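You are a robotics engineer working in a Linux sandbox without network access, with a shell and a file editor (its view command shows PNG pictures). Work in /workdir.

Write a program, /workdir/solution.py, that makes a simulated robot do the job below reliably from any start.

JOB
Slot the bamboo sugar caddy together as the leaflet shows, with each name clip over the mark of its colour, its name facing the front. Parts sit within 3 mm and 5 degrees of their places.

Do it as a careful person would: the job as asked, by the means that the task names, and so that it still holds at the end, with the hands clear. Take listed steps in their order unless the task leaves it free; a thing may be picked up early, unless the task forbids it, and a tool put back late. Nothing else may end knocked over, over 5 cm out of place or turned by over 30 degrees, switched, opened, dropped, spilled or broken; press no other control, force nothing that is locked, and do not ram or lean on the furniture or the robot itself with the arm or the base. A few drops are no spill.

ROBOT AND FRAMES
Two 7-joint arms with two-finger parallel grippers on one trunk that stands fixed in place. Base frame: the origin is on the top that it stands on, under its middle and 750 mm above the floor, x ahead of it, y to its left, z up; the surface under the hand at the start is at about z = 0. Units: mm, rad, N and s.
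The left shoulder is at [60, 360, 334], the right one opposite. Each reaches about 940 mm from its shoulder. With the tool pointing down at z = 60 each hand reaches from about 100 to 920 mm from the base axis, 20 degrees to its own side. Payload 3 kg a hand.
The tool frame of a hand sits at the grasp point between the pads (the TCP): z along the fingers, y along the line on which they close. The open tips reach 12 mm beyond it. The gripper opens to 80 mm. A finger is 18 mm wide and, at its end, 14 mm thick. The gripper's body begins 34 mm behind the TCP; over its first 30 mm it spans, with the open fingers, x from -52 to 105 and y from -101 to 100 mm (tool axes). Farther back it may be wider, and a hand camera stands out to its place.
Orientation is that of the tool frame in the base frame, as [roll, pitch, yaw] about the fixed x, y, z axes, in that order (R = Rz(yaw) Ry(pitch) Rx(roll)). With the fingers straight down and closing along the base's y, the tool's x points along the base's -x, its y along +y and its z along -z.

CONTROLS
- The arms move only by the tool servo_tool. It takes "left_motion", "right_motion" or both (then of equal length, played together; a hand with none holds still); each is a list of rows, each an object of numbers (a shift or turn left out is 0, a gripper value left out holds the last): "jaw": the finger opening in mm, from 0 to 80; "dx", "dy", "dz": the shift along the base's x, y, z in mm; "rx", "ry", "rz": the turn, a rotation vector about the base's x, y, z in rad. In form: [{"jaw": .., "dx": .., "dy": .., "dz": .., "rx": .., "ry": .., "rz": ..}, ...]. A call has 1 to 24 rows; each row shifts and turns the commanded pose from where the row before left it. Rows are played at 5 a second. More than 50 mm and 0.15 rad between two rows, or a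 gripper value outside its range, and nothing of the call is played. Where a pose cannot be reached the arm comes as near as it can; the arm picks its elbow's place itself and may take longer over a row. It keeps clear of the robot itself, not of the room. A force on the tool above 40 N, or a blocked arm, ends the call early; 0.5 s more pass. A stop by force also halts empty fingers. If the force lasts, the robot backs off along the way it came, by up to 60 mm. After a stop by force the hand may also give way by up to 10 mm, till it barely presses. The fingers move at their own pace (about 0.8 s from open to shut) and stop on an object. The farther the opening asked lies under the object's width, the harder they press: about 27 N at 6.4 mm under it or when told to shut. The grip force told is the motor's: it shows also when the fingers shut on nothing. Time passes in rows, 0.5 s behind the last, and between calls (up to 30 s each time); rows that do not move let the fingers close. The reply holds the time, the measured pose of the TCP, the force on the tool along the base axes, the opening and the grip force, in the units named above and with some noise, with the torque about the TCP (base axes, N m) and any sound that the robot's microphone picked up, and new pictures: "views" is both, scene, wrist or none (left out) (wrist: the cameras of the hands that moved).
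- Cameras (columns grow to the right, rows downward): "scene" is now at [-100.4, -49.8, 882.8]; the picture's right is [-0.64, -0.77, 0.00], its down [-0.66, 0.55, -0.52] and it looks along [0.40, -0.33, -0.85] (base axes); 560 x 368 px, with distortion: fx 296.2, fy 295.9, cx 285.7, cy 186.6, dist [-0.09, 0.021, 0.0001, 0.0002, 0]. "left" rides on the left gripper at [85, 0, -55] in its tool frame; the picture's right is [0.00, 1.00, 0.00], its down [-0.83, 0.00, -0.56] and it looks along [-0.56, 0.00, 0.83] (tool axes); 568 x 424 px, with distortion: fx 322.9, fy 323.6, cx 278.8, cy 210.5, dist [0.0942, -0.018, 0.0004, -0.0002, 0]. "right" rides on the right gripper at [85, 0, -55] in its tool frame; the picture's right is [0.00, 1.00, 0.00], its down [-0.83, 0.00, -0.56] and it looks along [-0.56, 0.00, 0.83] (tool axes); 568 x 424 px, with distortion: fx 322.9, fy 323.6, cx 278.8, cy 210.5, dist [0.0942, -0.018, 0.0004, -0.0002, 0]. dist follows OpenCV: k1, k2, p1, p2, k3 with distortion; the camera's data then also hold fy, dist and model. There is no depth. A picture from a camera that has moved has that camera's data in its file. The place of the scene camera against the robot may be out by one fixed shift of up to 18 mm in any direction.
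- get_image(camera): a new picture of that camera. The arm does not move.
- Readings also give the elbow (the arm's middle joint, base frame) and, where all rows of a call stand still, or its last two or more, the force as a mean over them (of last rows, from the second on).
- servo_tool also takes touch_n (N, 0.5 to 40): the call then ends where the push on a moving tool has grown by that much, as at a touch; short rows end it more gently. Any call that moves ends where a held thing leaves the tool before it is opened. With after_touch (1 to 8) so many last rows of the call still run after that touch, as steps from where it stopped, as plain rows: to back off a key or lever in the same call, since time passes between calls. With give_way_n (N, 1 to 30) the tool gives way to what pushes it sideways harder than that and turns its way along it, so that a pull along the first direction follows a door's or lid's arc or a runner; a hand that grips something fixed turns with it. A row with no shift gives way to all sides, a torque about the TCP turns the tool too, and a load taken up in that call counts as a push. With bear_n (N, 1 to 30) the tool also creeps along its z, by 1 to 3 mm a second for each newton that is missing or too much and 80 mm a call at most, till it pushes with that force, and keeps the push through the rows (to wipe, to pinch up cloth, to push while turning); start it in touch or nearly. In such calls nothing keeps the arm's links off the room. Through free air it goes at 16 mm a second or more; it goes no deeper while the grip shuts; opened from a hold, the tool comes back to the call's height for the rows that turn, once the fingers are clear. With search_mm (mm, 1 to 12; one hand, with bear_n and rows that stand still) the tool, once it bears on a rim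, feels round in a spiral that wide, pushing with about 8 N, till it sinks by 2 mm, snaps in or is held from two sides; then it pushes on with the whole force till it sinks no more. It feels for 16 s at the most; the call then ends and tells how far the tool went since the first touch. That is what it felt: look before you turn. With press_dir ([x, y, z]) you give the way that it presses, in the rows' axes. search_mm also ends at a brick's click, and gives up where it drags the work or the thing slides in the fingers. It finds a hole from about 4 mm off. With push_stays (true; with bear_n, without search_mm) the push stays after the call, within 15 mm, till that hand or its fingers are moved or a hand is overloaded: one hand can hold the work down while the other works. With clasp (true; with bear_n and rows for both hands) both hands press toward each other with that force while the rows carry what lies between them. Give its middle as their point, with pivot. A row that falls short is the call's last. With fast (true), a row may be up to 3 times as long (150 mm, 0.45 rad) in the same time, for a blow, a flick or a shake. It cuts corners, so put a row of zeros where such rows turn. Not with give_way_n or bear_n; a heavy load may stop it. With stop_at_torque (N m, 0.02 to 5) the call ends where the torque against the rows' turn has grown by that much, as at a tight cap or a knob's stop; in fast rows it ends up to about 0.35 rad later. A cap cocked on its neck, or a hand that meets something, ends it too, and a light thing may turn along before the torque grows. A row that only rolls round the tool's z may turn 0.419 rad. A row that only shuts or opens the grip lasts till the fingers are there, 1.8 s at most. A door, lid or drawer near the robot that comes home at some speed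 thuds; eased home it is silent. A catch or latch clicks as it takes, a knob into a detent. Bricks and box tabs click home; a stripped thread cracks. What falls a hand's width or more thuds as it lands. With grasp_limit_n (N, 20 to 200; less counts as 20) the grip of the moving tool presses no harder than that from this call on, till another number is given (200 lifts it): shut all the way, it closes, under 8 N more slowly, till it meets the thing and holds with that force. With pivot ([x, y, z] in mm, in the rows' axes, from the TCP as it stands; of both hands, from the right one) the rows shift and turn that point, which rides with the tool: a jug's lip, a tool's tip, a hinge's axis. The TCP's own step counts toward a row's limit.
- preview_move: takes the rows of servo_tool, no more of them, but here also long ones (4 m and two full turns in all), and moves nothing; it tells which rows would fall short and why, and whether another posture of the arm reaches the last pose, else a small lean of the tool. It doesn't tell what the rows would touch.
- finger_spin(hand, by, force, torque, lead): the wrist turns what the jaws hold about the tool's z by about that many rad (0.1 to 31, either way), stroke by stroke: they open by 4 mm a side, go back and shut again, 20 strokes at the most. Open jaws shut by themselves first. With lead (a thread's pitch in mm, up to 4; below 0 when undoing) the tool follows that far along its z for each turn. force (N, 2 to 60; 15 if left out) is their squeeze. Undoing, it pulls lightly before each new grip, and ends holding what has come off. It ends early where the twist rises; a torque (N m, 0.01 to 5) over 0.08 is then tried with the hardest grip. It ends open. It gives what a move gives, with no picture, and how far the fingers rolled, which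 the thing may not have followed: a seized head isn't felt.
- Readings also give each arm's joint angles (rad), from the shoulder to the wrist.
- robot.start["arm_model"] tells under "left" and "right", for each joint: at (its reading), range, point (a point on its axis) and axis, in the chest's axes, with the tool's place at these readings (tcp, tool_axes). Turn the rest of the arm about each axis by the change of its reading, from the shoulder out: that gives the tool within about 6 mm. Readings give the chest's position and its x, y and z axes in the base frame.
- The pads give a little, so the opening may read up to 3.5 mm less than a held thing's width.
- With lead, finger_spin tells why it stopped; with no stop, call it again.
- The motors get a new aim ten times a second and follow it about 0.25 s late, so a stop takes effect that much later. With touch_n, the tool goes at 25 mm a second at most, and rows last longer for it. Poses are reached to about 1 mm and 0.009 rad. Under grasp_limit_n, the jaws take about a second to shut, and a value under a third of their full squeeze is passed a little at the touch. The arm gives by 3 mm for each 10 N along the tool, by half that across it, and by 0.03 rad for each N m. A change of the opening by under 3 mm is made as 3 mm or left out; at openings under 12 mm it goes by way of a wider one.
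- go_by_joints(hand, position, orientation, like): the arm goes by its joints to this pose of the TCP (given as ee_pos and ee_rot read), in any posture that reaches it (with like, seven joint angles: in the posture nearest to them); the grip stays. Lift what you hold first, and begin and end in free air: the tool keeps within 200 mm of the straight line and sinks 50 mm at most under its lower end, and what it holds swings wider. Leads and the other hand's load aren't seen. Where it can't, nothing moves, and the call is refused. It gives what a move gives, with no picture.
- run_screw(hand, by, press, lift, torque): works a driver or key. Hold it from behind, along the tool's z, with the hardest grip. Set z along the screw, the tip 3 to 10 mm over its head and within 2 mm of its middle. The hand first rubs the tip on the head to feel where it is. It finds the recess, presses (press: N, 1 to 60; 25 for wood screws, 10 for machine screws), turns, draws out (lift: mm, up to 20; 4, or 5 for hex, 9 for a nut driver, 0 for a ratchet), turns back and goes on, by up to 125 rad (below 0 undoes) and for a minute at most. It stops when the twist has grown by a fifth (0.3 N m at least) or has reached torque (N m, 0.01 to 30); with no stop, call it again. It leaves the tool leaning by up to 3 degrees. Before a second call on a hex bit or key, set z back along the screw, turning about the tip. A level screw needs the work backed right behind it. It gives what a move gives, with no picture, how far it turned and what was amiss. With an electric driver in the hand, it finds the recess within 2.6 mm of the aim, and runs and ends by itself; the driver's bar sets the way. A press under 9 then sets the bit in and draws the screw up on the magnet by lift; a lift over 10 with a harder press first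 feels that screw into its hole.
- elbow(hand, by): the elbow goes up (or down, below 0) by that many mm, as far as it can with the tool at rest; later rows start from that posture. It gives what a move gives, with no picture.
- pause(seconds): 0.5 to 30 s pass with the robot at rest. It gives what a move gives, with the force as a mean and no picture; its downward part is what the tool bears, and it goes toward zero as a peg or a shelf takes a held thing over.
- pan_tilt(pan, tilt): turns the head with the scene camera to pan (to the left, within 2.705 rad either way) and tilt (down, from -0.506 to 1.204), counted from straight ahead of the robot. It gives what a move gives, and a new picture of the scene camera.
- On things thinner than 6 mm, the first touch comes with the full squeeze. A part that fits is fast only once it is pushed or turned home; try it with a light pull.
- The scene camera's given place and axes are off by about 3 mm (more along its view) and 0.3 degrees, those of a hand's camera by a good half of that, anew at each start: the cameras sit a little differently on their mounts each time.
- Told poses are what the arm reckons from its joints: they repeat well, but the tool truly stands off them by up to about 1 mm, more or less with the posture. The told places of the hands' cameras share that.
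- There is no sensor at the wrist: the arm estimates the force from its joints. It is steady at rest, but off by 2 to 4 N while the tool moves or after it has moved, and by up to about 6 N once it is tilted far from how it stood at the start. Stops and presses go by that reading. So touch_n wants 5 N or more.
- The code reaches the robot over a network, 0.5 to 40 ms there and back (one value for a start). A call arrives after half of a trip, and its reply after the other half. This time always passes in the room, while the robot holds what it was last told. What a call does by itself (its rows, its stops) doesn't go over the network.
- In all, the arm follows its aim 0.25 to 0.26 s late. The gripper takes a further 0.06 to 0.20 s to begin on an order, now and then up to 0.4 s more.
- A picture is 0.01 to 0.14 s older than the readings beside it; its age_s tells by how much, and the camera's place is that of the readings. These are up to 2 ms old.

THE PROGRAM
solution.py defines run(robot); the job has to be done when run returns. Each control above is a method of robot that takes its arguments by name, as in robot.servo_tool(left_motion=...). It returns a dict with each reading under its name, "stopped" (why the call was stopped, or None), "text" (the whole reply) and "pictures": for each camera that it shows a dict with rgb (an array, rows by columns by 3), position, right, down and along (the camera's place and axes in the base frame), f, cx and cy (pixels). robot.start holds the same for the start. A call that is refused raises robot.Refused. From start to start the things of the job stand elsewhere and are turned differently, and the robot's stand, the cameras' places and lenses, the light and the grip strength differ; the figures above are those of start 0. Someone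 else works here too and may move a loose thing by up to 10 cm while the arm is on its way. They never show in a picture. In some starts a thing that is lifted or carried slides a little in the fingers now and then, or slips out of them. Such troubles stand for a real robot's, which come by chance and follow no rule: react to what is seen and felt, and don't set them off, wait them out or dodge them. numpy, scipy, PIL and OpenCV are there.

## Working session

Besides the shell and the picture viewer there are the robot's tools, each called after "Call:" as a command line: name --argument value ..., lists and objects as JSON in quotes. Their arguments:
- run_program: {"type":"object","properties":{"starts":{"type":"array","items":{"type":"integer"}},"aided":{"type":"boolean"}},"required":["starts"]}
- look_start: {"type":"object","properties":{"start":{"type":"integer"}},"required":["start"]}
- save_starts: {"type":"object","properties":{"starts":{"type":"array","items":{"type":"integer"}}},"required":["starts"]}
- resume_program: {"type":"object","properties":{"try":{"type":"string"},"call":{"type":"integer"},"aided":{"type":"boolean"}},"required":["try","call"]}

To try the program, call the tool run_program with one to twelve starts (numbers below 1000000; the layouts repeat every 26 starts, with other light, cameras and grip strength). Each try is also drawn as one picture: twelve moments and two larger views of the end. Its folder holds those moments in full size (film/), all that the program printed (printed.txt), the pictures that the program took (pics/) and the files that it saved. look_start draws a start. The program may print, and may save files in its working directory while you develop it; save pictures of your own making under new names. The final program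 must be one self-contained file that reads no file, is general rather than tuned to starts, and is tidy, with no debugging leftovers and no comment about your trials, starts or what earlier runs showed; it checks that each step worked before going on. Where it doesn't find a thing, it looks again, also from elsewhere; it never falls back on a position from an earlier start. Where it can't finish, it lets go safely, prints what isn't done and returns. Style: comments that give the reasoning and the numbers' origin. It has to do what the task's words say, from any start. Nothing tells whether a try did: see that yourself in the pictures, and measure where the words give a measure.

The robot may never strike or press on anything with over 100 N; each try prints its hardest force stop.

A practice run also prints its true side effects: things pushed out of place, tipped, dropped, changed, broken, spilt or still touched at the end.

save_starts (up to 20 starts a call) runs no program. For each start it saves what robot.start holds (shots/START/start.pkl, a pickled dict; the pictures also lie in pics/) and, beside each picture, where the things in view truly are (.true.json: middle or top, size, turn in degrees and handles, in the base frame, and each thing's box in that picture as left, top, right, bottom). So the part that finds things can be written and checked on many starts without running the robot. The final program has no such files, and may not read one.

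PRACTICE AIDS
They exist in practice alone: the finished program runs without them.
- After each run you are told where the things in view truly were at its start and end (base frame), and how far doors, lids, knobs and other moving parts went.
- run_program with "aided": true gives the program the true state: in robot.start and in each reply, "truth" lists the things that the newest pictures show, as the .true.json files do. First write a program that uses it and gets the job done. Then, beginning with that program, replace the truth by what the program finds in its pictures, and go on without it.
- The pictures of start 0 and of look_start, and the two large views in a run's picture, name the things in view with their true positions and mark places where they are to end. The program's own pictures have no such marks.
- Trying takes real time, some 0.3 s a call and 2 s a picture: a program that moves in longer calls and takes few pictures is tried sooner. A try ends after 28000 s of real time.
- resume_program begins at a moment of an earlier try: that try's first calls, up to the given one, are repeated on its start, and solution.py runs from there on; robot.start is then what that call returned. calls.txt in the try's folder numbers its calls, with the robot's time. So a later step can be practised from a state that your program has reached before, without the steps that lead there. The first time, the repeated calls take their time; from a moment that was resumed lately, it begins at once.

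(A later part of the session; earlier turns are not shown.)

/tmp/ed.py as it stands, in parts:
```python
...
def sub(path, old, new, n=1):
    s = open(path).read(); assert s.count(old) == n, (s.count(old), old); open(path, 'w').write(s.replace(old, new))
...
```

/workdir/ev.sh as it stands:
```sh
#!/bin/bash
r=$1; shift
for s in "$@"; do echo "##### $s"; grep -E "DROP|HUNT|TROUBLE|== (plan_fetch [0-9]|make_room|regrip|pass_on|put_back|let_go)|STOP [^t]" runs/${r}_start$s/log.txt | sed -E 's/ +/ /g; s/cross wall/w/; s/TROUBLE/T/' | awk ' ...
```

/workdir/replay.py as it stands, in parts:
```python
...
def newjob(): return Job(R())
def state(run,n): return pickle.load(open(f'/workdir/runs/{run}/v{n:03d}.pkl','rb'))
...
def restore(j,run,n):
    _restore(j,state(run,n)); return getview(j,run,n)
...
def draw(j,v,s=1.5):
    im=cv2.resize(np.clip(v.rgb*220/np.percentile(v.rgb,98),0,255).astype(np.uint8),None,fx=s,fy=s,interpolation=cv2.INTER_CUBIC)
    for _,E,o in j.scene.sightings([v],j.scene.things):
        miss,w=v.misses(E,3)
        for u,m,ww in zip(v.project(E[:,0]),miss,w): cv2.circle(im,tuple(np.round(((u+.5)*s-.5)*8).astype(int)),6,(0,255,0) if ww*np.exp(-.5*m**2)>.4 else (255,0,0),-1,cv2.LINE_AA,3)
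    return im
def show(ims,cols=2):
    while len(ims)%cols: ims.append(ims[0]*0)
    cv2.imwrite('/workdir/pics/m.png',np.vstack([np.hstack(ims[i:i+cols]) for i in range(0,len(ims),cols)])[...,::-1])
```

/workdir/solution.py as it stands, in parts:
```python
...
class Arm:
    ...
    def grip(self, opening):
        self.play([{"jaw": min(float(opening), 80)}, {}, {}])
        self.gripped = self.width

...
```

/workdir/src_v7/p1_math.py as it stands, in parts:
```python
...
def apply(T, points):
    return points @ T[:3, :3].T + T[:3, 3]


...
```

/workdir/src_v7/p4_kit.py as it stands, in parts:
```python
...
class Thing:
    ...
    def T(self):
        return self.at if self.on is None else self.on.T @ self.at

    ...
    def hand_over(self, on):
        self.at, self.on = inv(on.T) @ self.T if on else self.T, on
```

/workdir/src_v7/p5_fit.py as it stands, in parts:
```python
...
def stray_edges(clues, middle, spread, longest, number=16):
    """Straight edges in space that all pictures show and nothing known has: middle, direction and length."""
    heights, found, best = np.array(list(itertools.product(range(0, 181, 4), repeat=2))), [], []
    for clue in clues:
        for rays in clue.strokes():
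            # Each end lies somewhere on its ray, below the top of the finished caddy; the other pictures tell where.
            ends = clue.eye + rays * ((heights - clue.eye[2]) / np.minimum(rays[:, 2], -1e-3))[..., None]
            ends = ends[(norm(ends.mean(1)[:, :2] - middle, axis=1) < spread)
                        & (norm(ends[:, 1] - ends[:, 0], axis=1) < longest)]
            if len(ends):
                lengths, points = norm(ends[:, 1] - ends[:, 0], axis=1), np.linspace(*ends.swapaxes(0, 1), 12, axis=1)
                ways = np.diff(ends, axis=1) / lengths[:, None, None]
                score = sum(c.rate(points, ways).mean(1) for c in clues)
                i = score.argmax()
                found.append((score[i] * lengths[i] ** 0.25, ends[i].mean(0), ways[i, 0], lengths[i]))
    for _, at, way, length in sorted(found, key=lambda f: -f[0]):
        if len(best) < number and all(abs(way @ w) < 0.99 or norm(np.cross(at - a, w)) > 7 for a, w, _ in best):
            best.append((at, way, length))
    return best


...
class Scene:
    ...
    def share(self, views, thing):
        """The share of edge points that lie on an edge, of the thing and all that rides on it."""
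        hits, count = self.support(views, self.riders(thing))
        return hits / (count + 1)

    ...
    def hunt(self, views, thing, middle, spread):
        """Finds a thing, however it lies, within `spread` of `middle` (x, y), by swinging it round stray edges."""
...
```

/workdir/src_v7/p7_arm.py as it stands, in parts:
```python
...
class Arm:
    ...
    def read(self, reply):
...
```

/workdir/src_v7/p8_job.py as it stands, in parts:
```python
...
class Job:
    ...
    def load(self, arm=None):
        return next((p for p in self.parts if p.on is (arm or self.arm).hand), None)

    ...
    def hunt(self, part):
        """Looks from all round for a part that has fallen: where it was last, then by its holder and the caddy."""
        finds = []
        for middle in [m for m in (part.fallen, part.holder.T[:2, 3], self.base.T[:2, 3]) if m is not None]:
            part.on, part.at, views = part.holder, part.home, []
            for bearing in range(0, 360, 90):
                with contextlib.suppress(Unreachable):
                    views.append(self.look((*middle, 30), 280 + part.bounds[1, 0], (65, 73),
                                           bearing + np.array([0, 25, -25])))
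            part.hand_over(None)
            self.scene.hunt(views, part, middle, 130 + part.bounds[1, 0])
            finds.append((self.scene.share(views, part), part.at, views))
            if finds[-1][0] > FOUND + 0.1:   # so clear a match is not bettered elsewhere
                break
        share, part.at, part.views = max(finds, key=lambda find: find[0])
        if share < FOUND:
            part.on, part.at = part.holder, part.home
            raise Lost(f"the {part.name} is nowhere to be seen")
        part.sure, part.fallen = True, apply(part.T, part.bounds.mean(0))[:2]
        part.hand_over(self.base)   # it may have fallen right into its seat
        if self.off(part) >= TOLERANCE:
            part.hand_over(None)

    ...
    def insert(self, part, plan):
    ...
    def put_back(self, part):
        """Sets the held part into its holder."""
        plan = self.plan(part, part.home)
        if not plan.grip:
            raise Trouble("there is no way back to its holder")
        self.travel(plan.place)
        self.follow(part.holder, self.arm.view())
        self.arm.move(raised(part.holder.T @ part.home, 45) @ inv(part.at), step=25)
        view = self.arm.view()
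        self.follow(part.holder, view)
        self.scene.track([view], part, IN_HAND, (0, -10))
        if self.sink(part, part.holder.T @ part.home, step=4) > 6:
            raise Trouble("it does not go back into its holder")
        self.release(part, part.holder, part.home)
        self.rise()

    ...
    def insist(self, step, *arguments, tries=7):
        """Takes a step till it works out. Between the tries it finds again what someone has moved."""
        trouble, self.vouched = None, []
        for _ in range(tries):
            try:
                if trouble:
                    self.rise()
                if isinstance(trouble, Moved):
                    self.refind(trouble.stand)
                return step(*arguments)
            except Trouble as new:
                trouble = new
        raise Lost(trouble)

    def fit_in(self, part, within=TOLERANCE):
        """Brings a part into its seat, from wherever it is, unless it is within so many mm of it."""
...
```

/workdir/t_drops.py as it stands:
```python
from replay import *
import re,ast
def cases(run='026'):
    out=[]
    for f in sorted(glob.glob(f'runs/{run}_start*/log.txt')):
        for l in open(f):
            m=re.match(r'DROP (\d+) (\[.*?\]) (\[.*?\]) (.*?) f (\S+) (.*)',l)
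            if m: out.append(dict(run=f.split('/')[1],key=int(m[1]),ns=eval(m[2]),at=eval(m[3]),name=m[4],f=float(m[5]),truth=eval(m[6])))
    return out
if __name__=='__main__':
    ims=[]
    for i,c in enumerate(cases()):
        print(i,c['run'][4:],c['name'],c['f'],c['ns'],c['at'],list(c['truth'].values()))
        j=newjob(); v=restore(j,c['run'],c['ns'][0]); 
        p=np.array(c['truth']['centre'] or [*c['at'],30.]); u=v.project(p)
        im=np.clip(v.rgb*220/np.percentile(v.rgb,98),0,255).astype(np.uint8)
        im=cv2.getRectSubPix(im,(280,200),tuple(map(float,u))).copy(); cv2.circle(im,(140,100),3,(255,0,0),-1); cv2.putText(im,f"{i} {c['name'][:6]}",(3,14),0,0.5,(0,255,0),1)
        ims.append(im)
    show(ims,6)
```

```bash
cd /workdir && N=40 ./ev.sh 032 40 39 36 32 | cut -c1-130 | tail -62
```

```text
##### 39
DROP fin 3 over seat 0.10 call 100
 T it has slipped from the fingers
 HUNT fin 3 0.65 [296.7 -555. 79.5] tilt 0 T [0.3 0. 0.5] tilt 0/-0.2 10s
 HUNT fin 3 0.31 [471.9 -641.8 85.9] tilt 86 T [69.9 -156. 94.6] tilt 0/61.2 14s
 HUNT fin 3 0.66 [296.8 -555.1 79.8] tilt 0 T [0.2 0.1 0.2] tilt 0/-0.2 14s
== plan_fetch 5.0 1 15 [0. 0. 67.] [-0.3 0. -1. ] roll 0 1s
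DROP middle w over seat 0.04 call 235
 T it has slipped from the fingers
 HUNT middle w 0.70 [368.4 -501.5 73.9] tilt 0 T [-0.5 -0.6 -0.9] tilt 0/-0.0 20s
== plan_fetch 5.0 1 15 [0. 0. 67.] [0.1 0. -1. ] roll 0 1s
DROP low w f 0.11 call 304
 T it has slipped from the fingers
 T the wall holder is not where it was
 HUNT low w 0.52 [475.6 -205.3 30. ] tilt 93 T [-0.7 -9.2 -2.1] tilt 117/0.2 21s
 HUNT low w 0.44 [469.7 -205.4 22.7] tilt 107 T [0.7 0.7 3.7] tilt 117/-0.1 13s
 HUNT low w 0.45 [521.9 -518.9 13.2] tilt 111 T [313.6 -23.7 38.2] tilt 117/-0.2 15s
== let_go
##### 36
DROP fin 3 f 0.06 call 93
 T it has slipped from the fingers
 HUNT fin 3 0.70 [325.9 -782.1 81.2] tilt 0 T [0.1 0.1 0.8] tilt 0/-0.1 15s
== plan_fetch 5.0 0 15 [0. 0. 67.] [0. 0. -1.] roll 0 0s
 STOP stopped in row 6 (right hand): the held thing left the tool; the commanded pose is now the measured one 
 T it has slipped from the fingers
 HUNT fin 3 0.73 [330.7 -720. 28.1] tilt 90 T [0.3 -0.9 0. ] tilt 90/-0.1 13s
== plan_fetch 75 12 85 [0. -12. 37.5] [0. 1. -0.] roll 0 1s
== regrip
== pass_on
 STOP stopped in row 7 (right hand): the held thing left the tool; the commanded pose is now the measured one 
 T it has slipped from the fingers
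 HUNT fin 3 0.77 [498.8 24.6 2.1] tilt 90 T [0.7 -0.9 -0.6] tilt 90/-0.2 15s
== plan_fetch 75 12 85 [0. -12. 37.5] [0. 1. -0.] roll 0 1s
 STOP stopped in row 7 (right hand): the held thing left the tool; the commanded pose is now the measured one 
 T it has slipped from the fingers
 HUNT fin 3 0.76 [493.5 31.7 2. ] tilt 90 T [0.4 -1. -0.3] tilt 90/-0.1 15s
== plan_fetch 75 12 85 [0. -12. 37.5] [0. 1. -0.] roll 0 2s
== regrip
== pass_on
== pass_on
DROP middle w f 0.16 call 325
 T it has slipped from the fingers
 HUNT middle w 0.73 [310.8 -195.8 63.1] tilt 0 T [0.1 0.2 0.9] tilt 0/0.1 19s
== plan_fetch 5.0 2 15 [0. 0. 67.] [0.3 0. -1. ] roll 0 2s
 STOP stopped in row 5 (right hand): the held thing left the tool; the commanded pose is now the measured one 
 T it has slipped from the fingers
 HUNT middle w 0.74 [329.6 -177. 28. ] tilt 90 T [0. 1. -0.6] tilt 90/-0.1 14s
== make_room
== let_go
##### 32
DROP fin 1 over seat 0.45 call 36
 T it has slipped from the fingers
 HUNT fin 1 0.72 [338.9 -394.4 69. ] tilt 32 T [-0.9 -0.5 -0.3] tilt 32/-0.8 14s
== plan_fetch 5.0 22 30 [87. 0. 51.5] [0. 0. -1.] roll 32 11s
== regrip
== pass_on
== pass_on
DROP low w over seat 0.20 call 269
 T it has slipped from the fingers
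 HUNT low w 0.83 [407.6 -498.7 81.8] tilt 78 T [-0.3 -0.1 0.6] tilt 77/0.1 15s
== make_room
== let_go
```

```bash
cd /workdir && grep -E "DROP|HUNT|TROUBLE" runs/032_start40/log.txt | cut -c1-140; cat > t_h3.py <<'EOF'
from replay import *
import re
run, which = sys.argv[1].split(':')
lines = open(f'runs/{run}/log.txt').read().split('\n')
idx = [i for i, l in enumerate(lines) if 'HUNT' in l][int(which)]
ns = [int(m[1]) for l in lines[:idx] if (m := re.match(r' view (\d+)', l))][-4:]
j = newjob(); views = [restore(j, run, n) for n in ns]
name = re.match(r' *HUNT (.*?) [01]\.\d\d', lines[idx])[1]
part = next(p for p in j.parts if p.name == name)
part.hand_over(None)
tr=[x for x in views[-1].state['truth'] if x['name']==name]; print(tr)
t=time.time(); j.scene.hunt(views, part, j.base.T[:2,3], 130+part.bounds[1,0])
print(j.scene.share(views, part), apply(part.T, part.bounds.mean(0)), time.time()-t)
show([draw(j,v) for v in views])
EOF
python3 t_h3.py 032_start40:-1
```

```text
  TROUBLE the pictures disagree about the fin holder
  TROUBLE the pictures disagree about the fin holder
DROP fin 2 over seat 0.02 call 104
  TROUBLE it has slipped from the fingers
   HUNT fin 2 0.65 [379.8 -573.4 26.5] tilt 90 T [-0.8 0.5 -0.4] tilt 90/0.0 11s
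   HUNT fin 2 0.31 [212.5 -731.7 105.7] tilt 147 T [-125. 165.2 -73.3] tilt 0/2.9 15s
   HUNT fin 2 0.64 [379.6 -573.6 26.5] tilt 90 T [-0.6 0.5 -0.6] tilt 90/0.0 13s
DROP high cross wall over seat 0.02 call 262
  TROUBLE it has slipped from the fingers
   HUNT high cross wall 0.43 [111.5 -636.1 39.4] tilt 154 T [-122.2 -220.5 -26.4] tilt 12/-2.3 28s
   HUNT high cross wall 0.54 [445.2 -241.2 77. ] tilt 4 T [-270.6 146.1 97.7] tilt 12/0.2 15s
   HUNT high cross wall 0.31 [546.1 -568.1 117.9] tilt 31 T [-57.9 -189.8 167.7] tilt 12/-0.6 13s
[{'name': 'high cross wall', 'centre': [296.0, -514.0, 163.0], 'size': [230.0, 5.0, 100.0], 'yaw': -89.0, 'tilt': 12, 'foot_top_z': [91.0, 235.0]}]
0.3146464175497781 [ 546.06 -568.08  117.86] 15.073922872543335
```

View /workdir/pics/m.png

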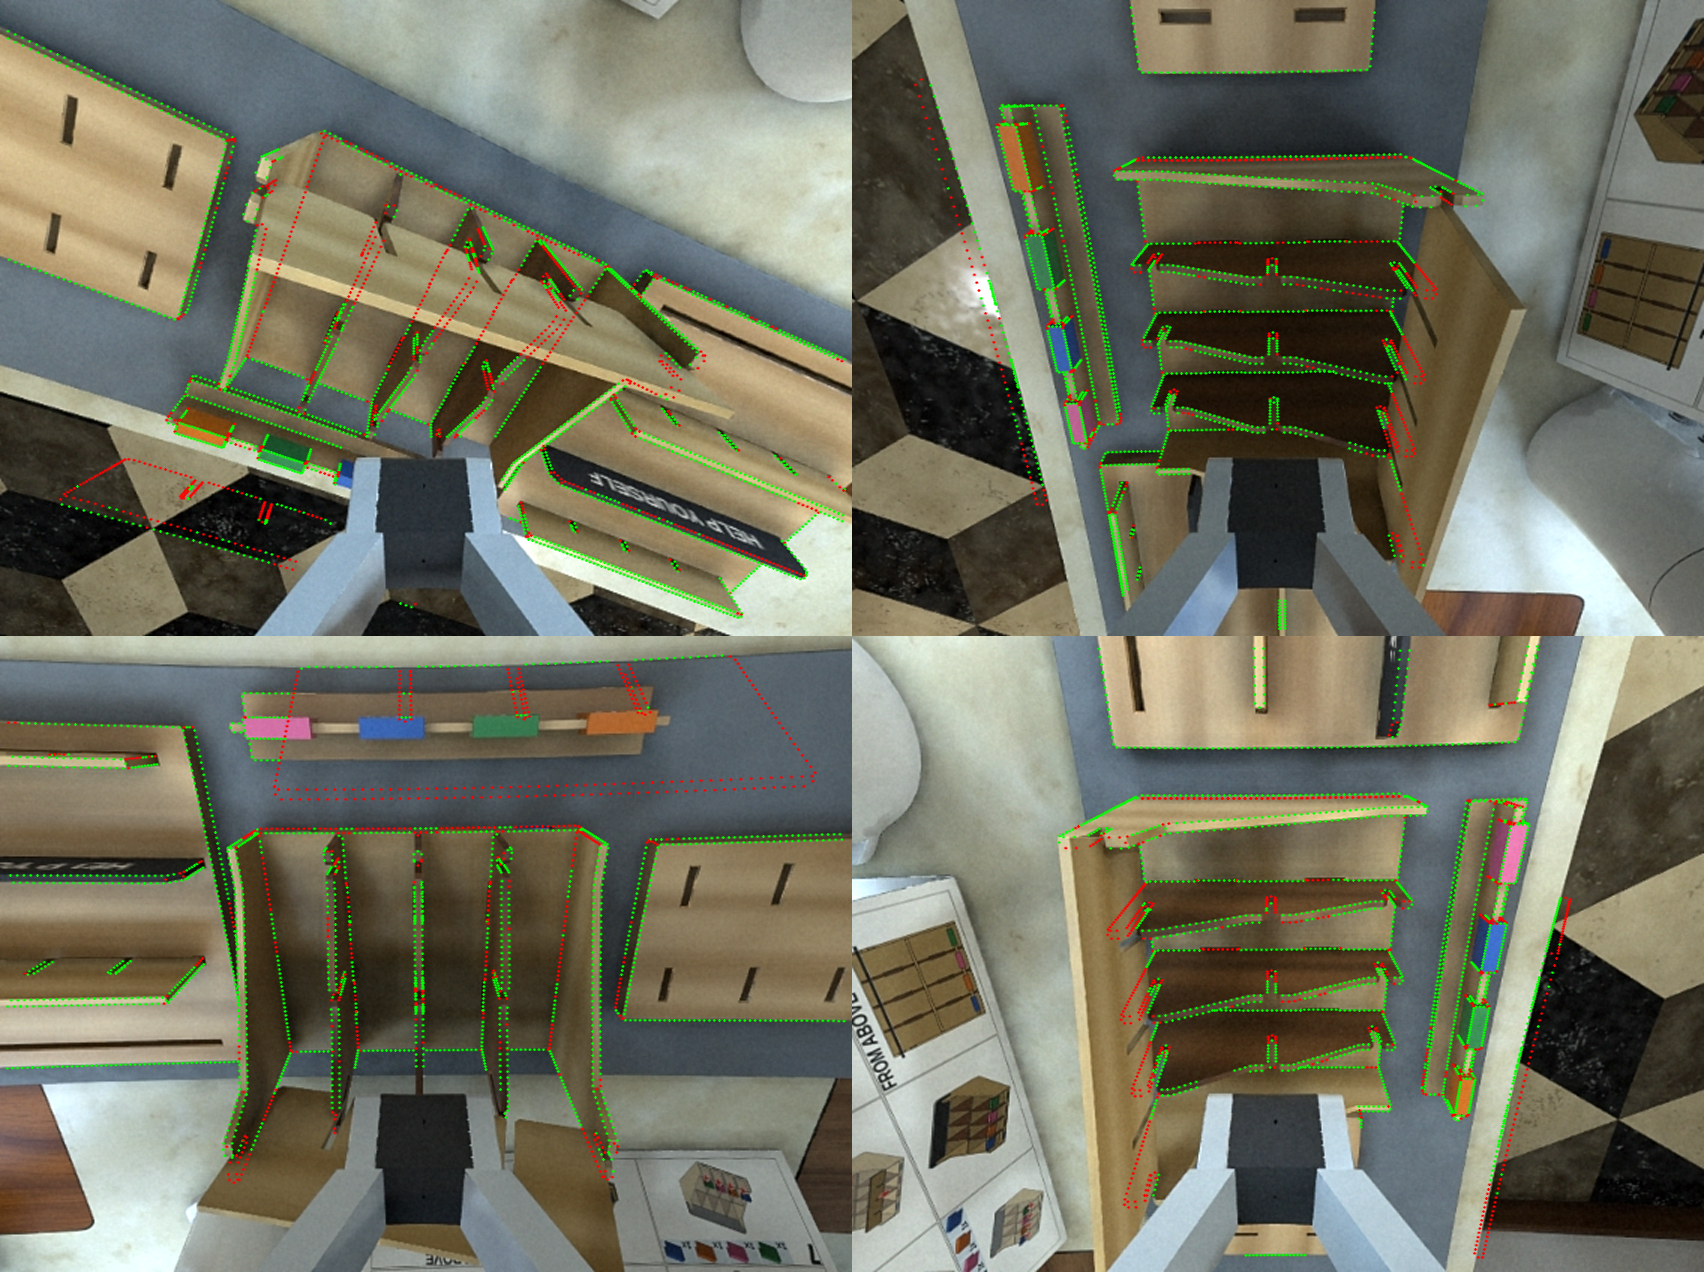

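```bash
cd /workdir && python3 - <<'EOF'
import sys; sys.path.insert(0,'/tmp')
from ed import *
sub('src/p5_fit.py','range(0, 181, 4)','range(0, 261, 4)')
sub('src/p5_fit.py',"# Each end lies somewhere on its ray, below the top of the finished caddy; the other pictures tell where.","# Each end lies on its ray, at most as high as a wall on the caddy's top; the other pictures tell where.")
EOF
python3 t_h3.py 032_start40:-1 & python3 t_h3.py 032_start40:-3; wait; rm -f /tmp/pose_032_start40*; python3 t_fetch2.py 032_start40:-3; cat t_hunt2.py | head -30
```

```text
[{'name': 'high cross wall', 'centre': [296.0, -514.0, 163.0], 'size': [230.0, 5.0, 100.0], 'yaw': -89.0, 'tilt': 12, 'foot_top_z': [91.0, 235.0]}]
0.7854059074702167 [ 296.67 -514.27  163.17] 24.19410228729248
[{'name': 'high cross wall', 'centre': [296.0, -514.0, 163.0], 'size': [230.0, 5.0, 100.0], 'yaw': -89.0, 'tilt': 12, 'foot_top_z': [91.0, 235.0]}]
0.7771451616005108 [ 296.41 -514.03  162.76] 23.539650440216064
032_start40    HUNT high cross wall 0.43 [111.5 -636.1 39.4] tilt 154 T  | now [ 111. -636.   39.] base-rel [-269. -116.   31.]
     5.0 11.9 15 [-26.75   0.     8.  ] [-0.34  0.    0.94] 0 3s
from t_drops import *

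def hunt(scene, views, part, middle, v):
    scene.things.append(part); t=time.time(); scene.hunt(views, part, middle, 130 + part.bounds[1,0]); print(f'{time.time()-t:.0f}s', end=' ')
    return scene.share(views, part)
if __name__ == '__main__':
    cs = cases(); sel = [int(a) for a in sys.argv[1:]] or range(len(cs)); ims = []
    known = pickle.load(open('/tmp/known.pkl', 'rb')) if os.path.exists('/tmp/known.pkl') else {}
    for i in sel:
        c = cs[i]; j = newjob(); restore(j, c['run'], c['ns'][0]); views = [getview(j, c['run'], n) for n in c['ns']]
        al = [j.base, j.wall_holder, j.fin_holder, j.rail, j.arm.hand] + j.parts
        for k in range(i):
            if cs[k]['run'] == c['run'] and k in known:
                t = al[cs[k]['key']]; t.on = None; t.at = known[k]; j.scene.things.append(t)
        part = al[c['key']]; part.on = None
        share = hunt(j.scene, views, part, np.array(c['at']), True)
        ctr = apply(part.T, part.bounds.mean(0)); err = ctr - c['truth']['centre']; tilt = math.degrees(math.acos(part.T[2, 2]))
        print(i, c['name'], f'share {share:.2f} err', err.round(1), f"tilt {tilt:.0f}/{c['truth']['tilt']} yaw {heading(part.T):.0f}/{c['truth']['yaw']}", 'OK' if norm(err) < 4 and abs(tilt - c['truth']['tilt']) < 6 else 'BAD', flush=True)
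        if norm(err) < 6: known[i] = part.at
    pickle.dump(known, open('/tmp/known.pkl', 'wb'))
```

```bash
cd /workdir && python3 -c "
from t_drops import *
print(len(cases()))"; (timeout 570 python3 t_hunt2.py $(seq 0 13) > /tmp/a1 2>&1 & timeout 570 python3 t_hunt2.py $(seq 14 27) > /tmp/a2 2>&1; wait); cut -c1-110 /tmp/a1 /tmp/a2 | tail -40
```

```text
33
25s 0 high cross wall share 0.71 err [ 0.8 -0.7 -0.3] tilt 34/34 yaw -105/75.0 OK
23s 1 middle cross wall share 0.78 err [ 0.3 -0.6 -0.4] tilt 90/90 yaw 85/85.0 OK
22s 2 low cross wall share 0.77 err [-0.1  0.3 -0. ] tilt 0/0 yaw 91/91.0 OK
21s 3 header sign share 0.68 err [ 0.6  0.  -0.6] tilt 0/0 yaw 85/85.0 OK
24s 4 high cross wall share 0.80 err [ 0.9 -1.1 -0.4] tilt 103/103 yaw 176/-4.0 OK
25s 5 middle cross wall share 0.80 err [ 1.  -0.5 -0.3] tilt 98/97 yaw -144/36.0 OK
25s 6 low cross wall share 0.50 err [ -23.3 -124.7   16.5] tilt 106/98 yaw 13/149.0 BAD
20s 7 high cross wall share 0.66 err [ 0.4  0.2 -0.4] tilt 19/19 yaw -179/1.0 OK
16s 8 middle cross wall share 0.65 err [ 0.2 -0.4 -0.6] tilt 0/0 yaw -90/90.0 OK
18s 9 low cross wall share 0.90 err [ 0.9 -0.2 -1.3] tilt 90/90 yaw 89/89.0 OK
14s 10 fin 1 share 0.71 err [-0.4 -0.8 -0.3] tilt 0/0 yaw -1/179.0 OK
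14s 11 fin 2 share 0.59 err [-0.6  0.1 -0.6] tilt 88/90 yaw -20/160.0 OK
14s 12 fin 3 share 0.68 err [-0.9 -1.5 -0.7] tilt 91/90 yaw -2/178.0 OK
17s 13 high cross wall share 0.77 err [ 1.8 -0.  -0.1] tilt 61/59 yaw -90/90.0 OK
24s 14 middle cross wall share 0.72 err [ 0.9 -0.2 -0.6] tilt 0/0 yaw 84/84.0 OK
21s 15 low cross wall share 0.87 err [ 1.1  0.1 -0.4] tilt 0/0 yaw -90/90.0 OK
20s 16 fin 1 share 0.70 err [ 0.6 -0.3  0.3] tilt 39/39 yaw 1/-179.0 OK
19s 17 fin 3 share 0.70 err [ 0.8 -0.2  0.3] tilt 22/22 yaw 4/-176.0 OK
8s 18 name clip share 0.36 err [ 60.8 137.4  85.9] tilt 84/90 yaw -13/94.0 BAD
7s 19 name clip share 0.70 err [ 0.1 -0.9  0.1] tilt 92/90 yaw -72/109.0 OK
9s 20 name clip share 0.60 err [-3.7 57.1  0.9] tilt 99/90 yaw 122/107.0 BAD
8s 21 name clip share 0.72 err [-0.2 -1.1  1.4] tilt 99/90 yaw 75/75.0 BAD
15s 22 high cross wall share 0.82 err [-0.7 -0.3  0.3] tilt 96/96 yaw -22/-22.0 OK
21s 23 middle cross wall share 0.79 err [-0.4 -0.  -0.1] tilt 90/90 yaw -169/11.0 OK
21s 24 low cross wall share 0.85 err [-0.7  0.2 -0.5] tilt 91/90 yaw -86/94.0 OK
25s 25 header sign share 0.54 err [-119.6  254.6  -24.6] tilt 68/71 yaw 90/0.0 BAD
9s 26 name clip share 0.55 err [ 0.5 -0.3  8.3] tilt 174/180 yaw 89/88.0 BAD
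7s 27 name clip share 0.78 err [-0.5  0.4 -0.4] tilt 89/90 yaw 98/98.0 OK
```

```bash
cd /workdir && sed -i 's/range(0, 261, 4)/range(0, 181, 4)/' src/p5_fit.py && (python3 t_hunt2.py 6 18 20 > /tmp/a1 2>&1 & python3 t_hunt2.py 21 25 26 > /tmp/a2 2>&1; wait); sed -i 's/range(0, 181, 4)/range(0, 261, 4)/' src/p5_fit.py; cut -c1-110 /tmp/a1 /tmp/a2
```

```text
17s 6 low cross wall share 0.50 err [ -23.3 -124.7   16.5] tilt 106/98 yaw 13/149.0 BAD
7s 18 name clip share 0.36 err [ 60.8 137.4  85.9] tilt 84/90 yaw -13/94.0 BAD
7s 20 name clip share 0.60 err [-3.7 57.1  0.9] tilt 99/90 yaw 122/107.0 BAD
7s 21 name clip share 0.72 err [-0.2 -1.1  1.4] tilt 99/90 yaw 75/75.0 BAD
17s 25 header sign share 0.54 err [-119.6  254.6  -24.6] tilt 68/71 yaw 90/0.0 BAD
7s 26 name clip share 0.55 err [ 0.5 -0.3  8.3] tilt 174/180 yaw 89/88.0 BAD
```

```bash
cd /workdir && for r in 018 021 023 024 025 029; do for d in runs/${r}_start*; do awk -v d=$d '/== plan /{p=$3" "$4} /TROUBLE it (has )?slip/{print d, p, $0}' $d/log.txt 2>/dev/null | cut -c1-110; done; done
```

```text
runs/018_start49 low cross   TROUBLE it slips from the fingers
runs/021_start54 fin 1   TROUBLE it slips from the fingers
runs/021_start58 high cross   TROUBLE it slips from the fingers
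runs/021_start58 header sign   TROUBLE it slips from the fingers
runs/021_start61 header sign   TROUBLE it slips from the fingers
runs/021_start61 header sign   TROUBLE it slips from the fingers
runs/021_start61 header sign   TROUBLE it slips from the fingers
runs/021_start61 header sign   TROUBLE it slips from the fingers
runs/021_start61 header sign   TROUBLE it slips from the fingers
runs/021_start61 header sign   TROUBLE it slips from the fingers
runs/021_start61 header sign   TROUBLE it slips from the fingers
runs/021_start62 name clip   TROUBLE it slips from the fingers
runs/021_start63 high cross   TROUBLE it has slipped from the fingers
runs/023_start66 name clip   TROUBLE it slips from the fingers
runs/023_start68 middle cross   TROUBLE it slips from the fingers
runs/023_start69 fin 2   TROUBLE it slips from the fingers
runs/023_start69 middle cross   TROUBLE it slips from the fingers
runs/023_start73 middle cross   TROUBLE it slips from the fingers
runs/023_start73 middle cross   TROUBLE it slips from the fingers
runs/023_start76 header sign   TROUBLE it slips from the fingers
runs/024_start63 middle cross   TROUBLE it has slipped from the fingers
runs/024_start76 high cross   TROUBLE it slips from the fingers
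runs/024_start81 low cross   TROUBLE it slips from the fingers
runs/025_start77 high cross   TROUBLE it has slipped from the fingers
runs/025_start89 name clip   TROUBLE it slips from the fingers
runs/025_start97 fin 1   TROUBLE it slips from the fingers
runs/025_start97 fin 1   TROUBLE it slips from the fingers
runs/025_start97 fin 3   TROUBLE it slips from the fingers
runs/029_start63 fin 2   TROUBLE it has slipped from the fingers
runs/029_start77 low cross   TROUBLE it slips from the fingers
```

```bash
cd /workdir && python3 - <<'EOF'
import sys; sys.path.insert(0,'/tmp')
from ed import *
sub('src/p8_job.py','''then by its holder and the caddy."""
        finds = []
''','''then by its holder and the caddy."""
        self.arm.grip(80)   # shut fingers stand in the middle of the picture
        finds = []
''')
sub('src/p8_job.py','''            except Trouble as new:
                trouble = new
''','''            except Trouble as new:
                trouble = new
                subject = arguments[0].name if arguments and isinstance(arguments[0], Part) else "pictures"
                print(f"Trouble with the {subject}: {trouble}")
''')
EOF
python3 build.py && awk 'length>120' solution.py; python3 -c "import solution"; grep -n "insist(" solution.py | cut -c1-110
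```

```text
1579:                self.insist(self.put_back, part, tries=3)
1649:                return self.insist(self.fit_in, other)
1658:                    return self.insist(self.put_back, other)
1754:    def insist(self, step, *arguments, tries=7):
1811:            self.insist(self.fit_in, part, within)
1820:        self.insist(self.survey)
1823:            self.insist(self.fit_in, part)
1824:        self.insist(self.read_marks)
1831:            self.insist(self.inspect, clips)
```

```bash
cd /workdir && python3 - <<'EOF'
import sys; sys.path.insert(0,'/tmp')
from ed import *
sub('src/p8_job.py','''                subject = arguments[0].name if arguments and isinstance(arguments[0], Part) else "pictures"
''','''                subject = next((a.name for a in arguments if isinstance(a, Part)), "pictures")
''')
sub('src/p8_job.py','''        """Sets the held part into its holder."""
''','''        """Sets the held part into its holder, unless it has slipped from the fingers meanwhile."""
        if part is not self.load():
            return
''')
EOF
python3 build.py && awk 'length>120' solution.py; python3 -c "import solution"; rm -rf src_v7; cp -r src src_v7; md5sum solution.py
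```

```text
55875cc76e904899bffd707a24883f74  solution.py
```

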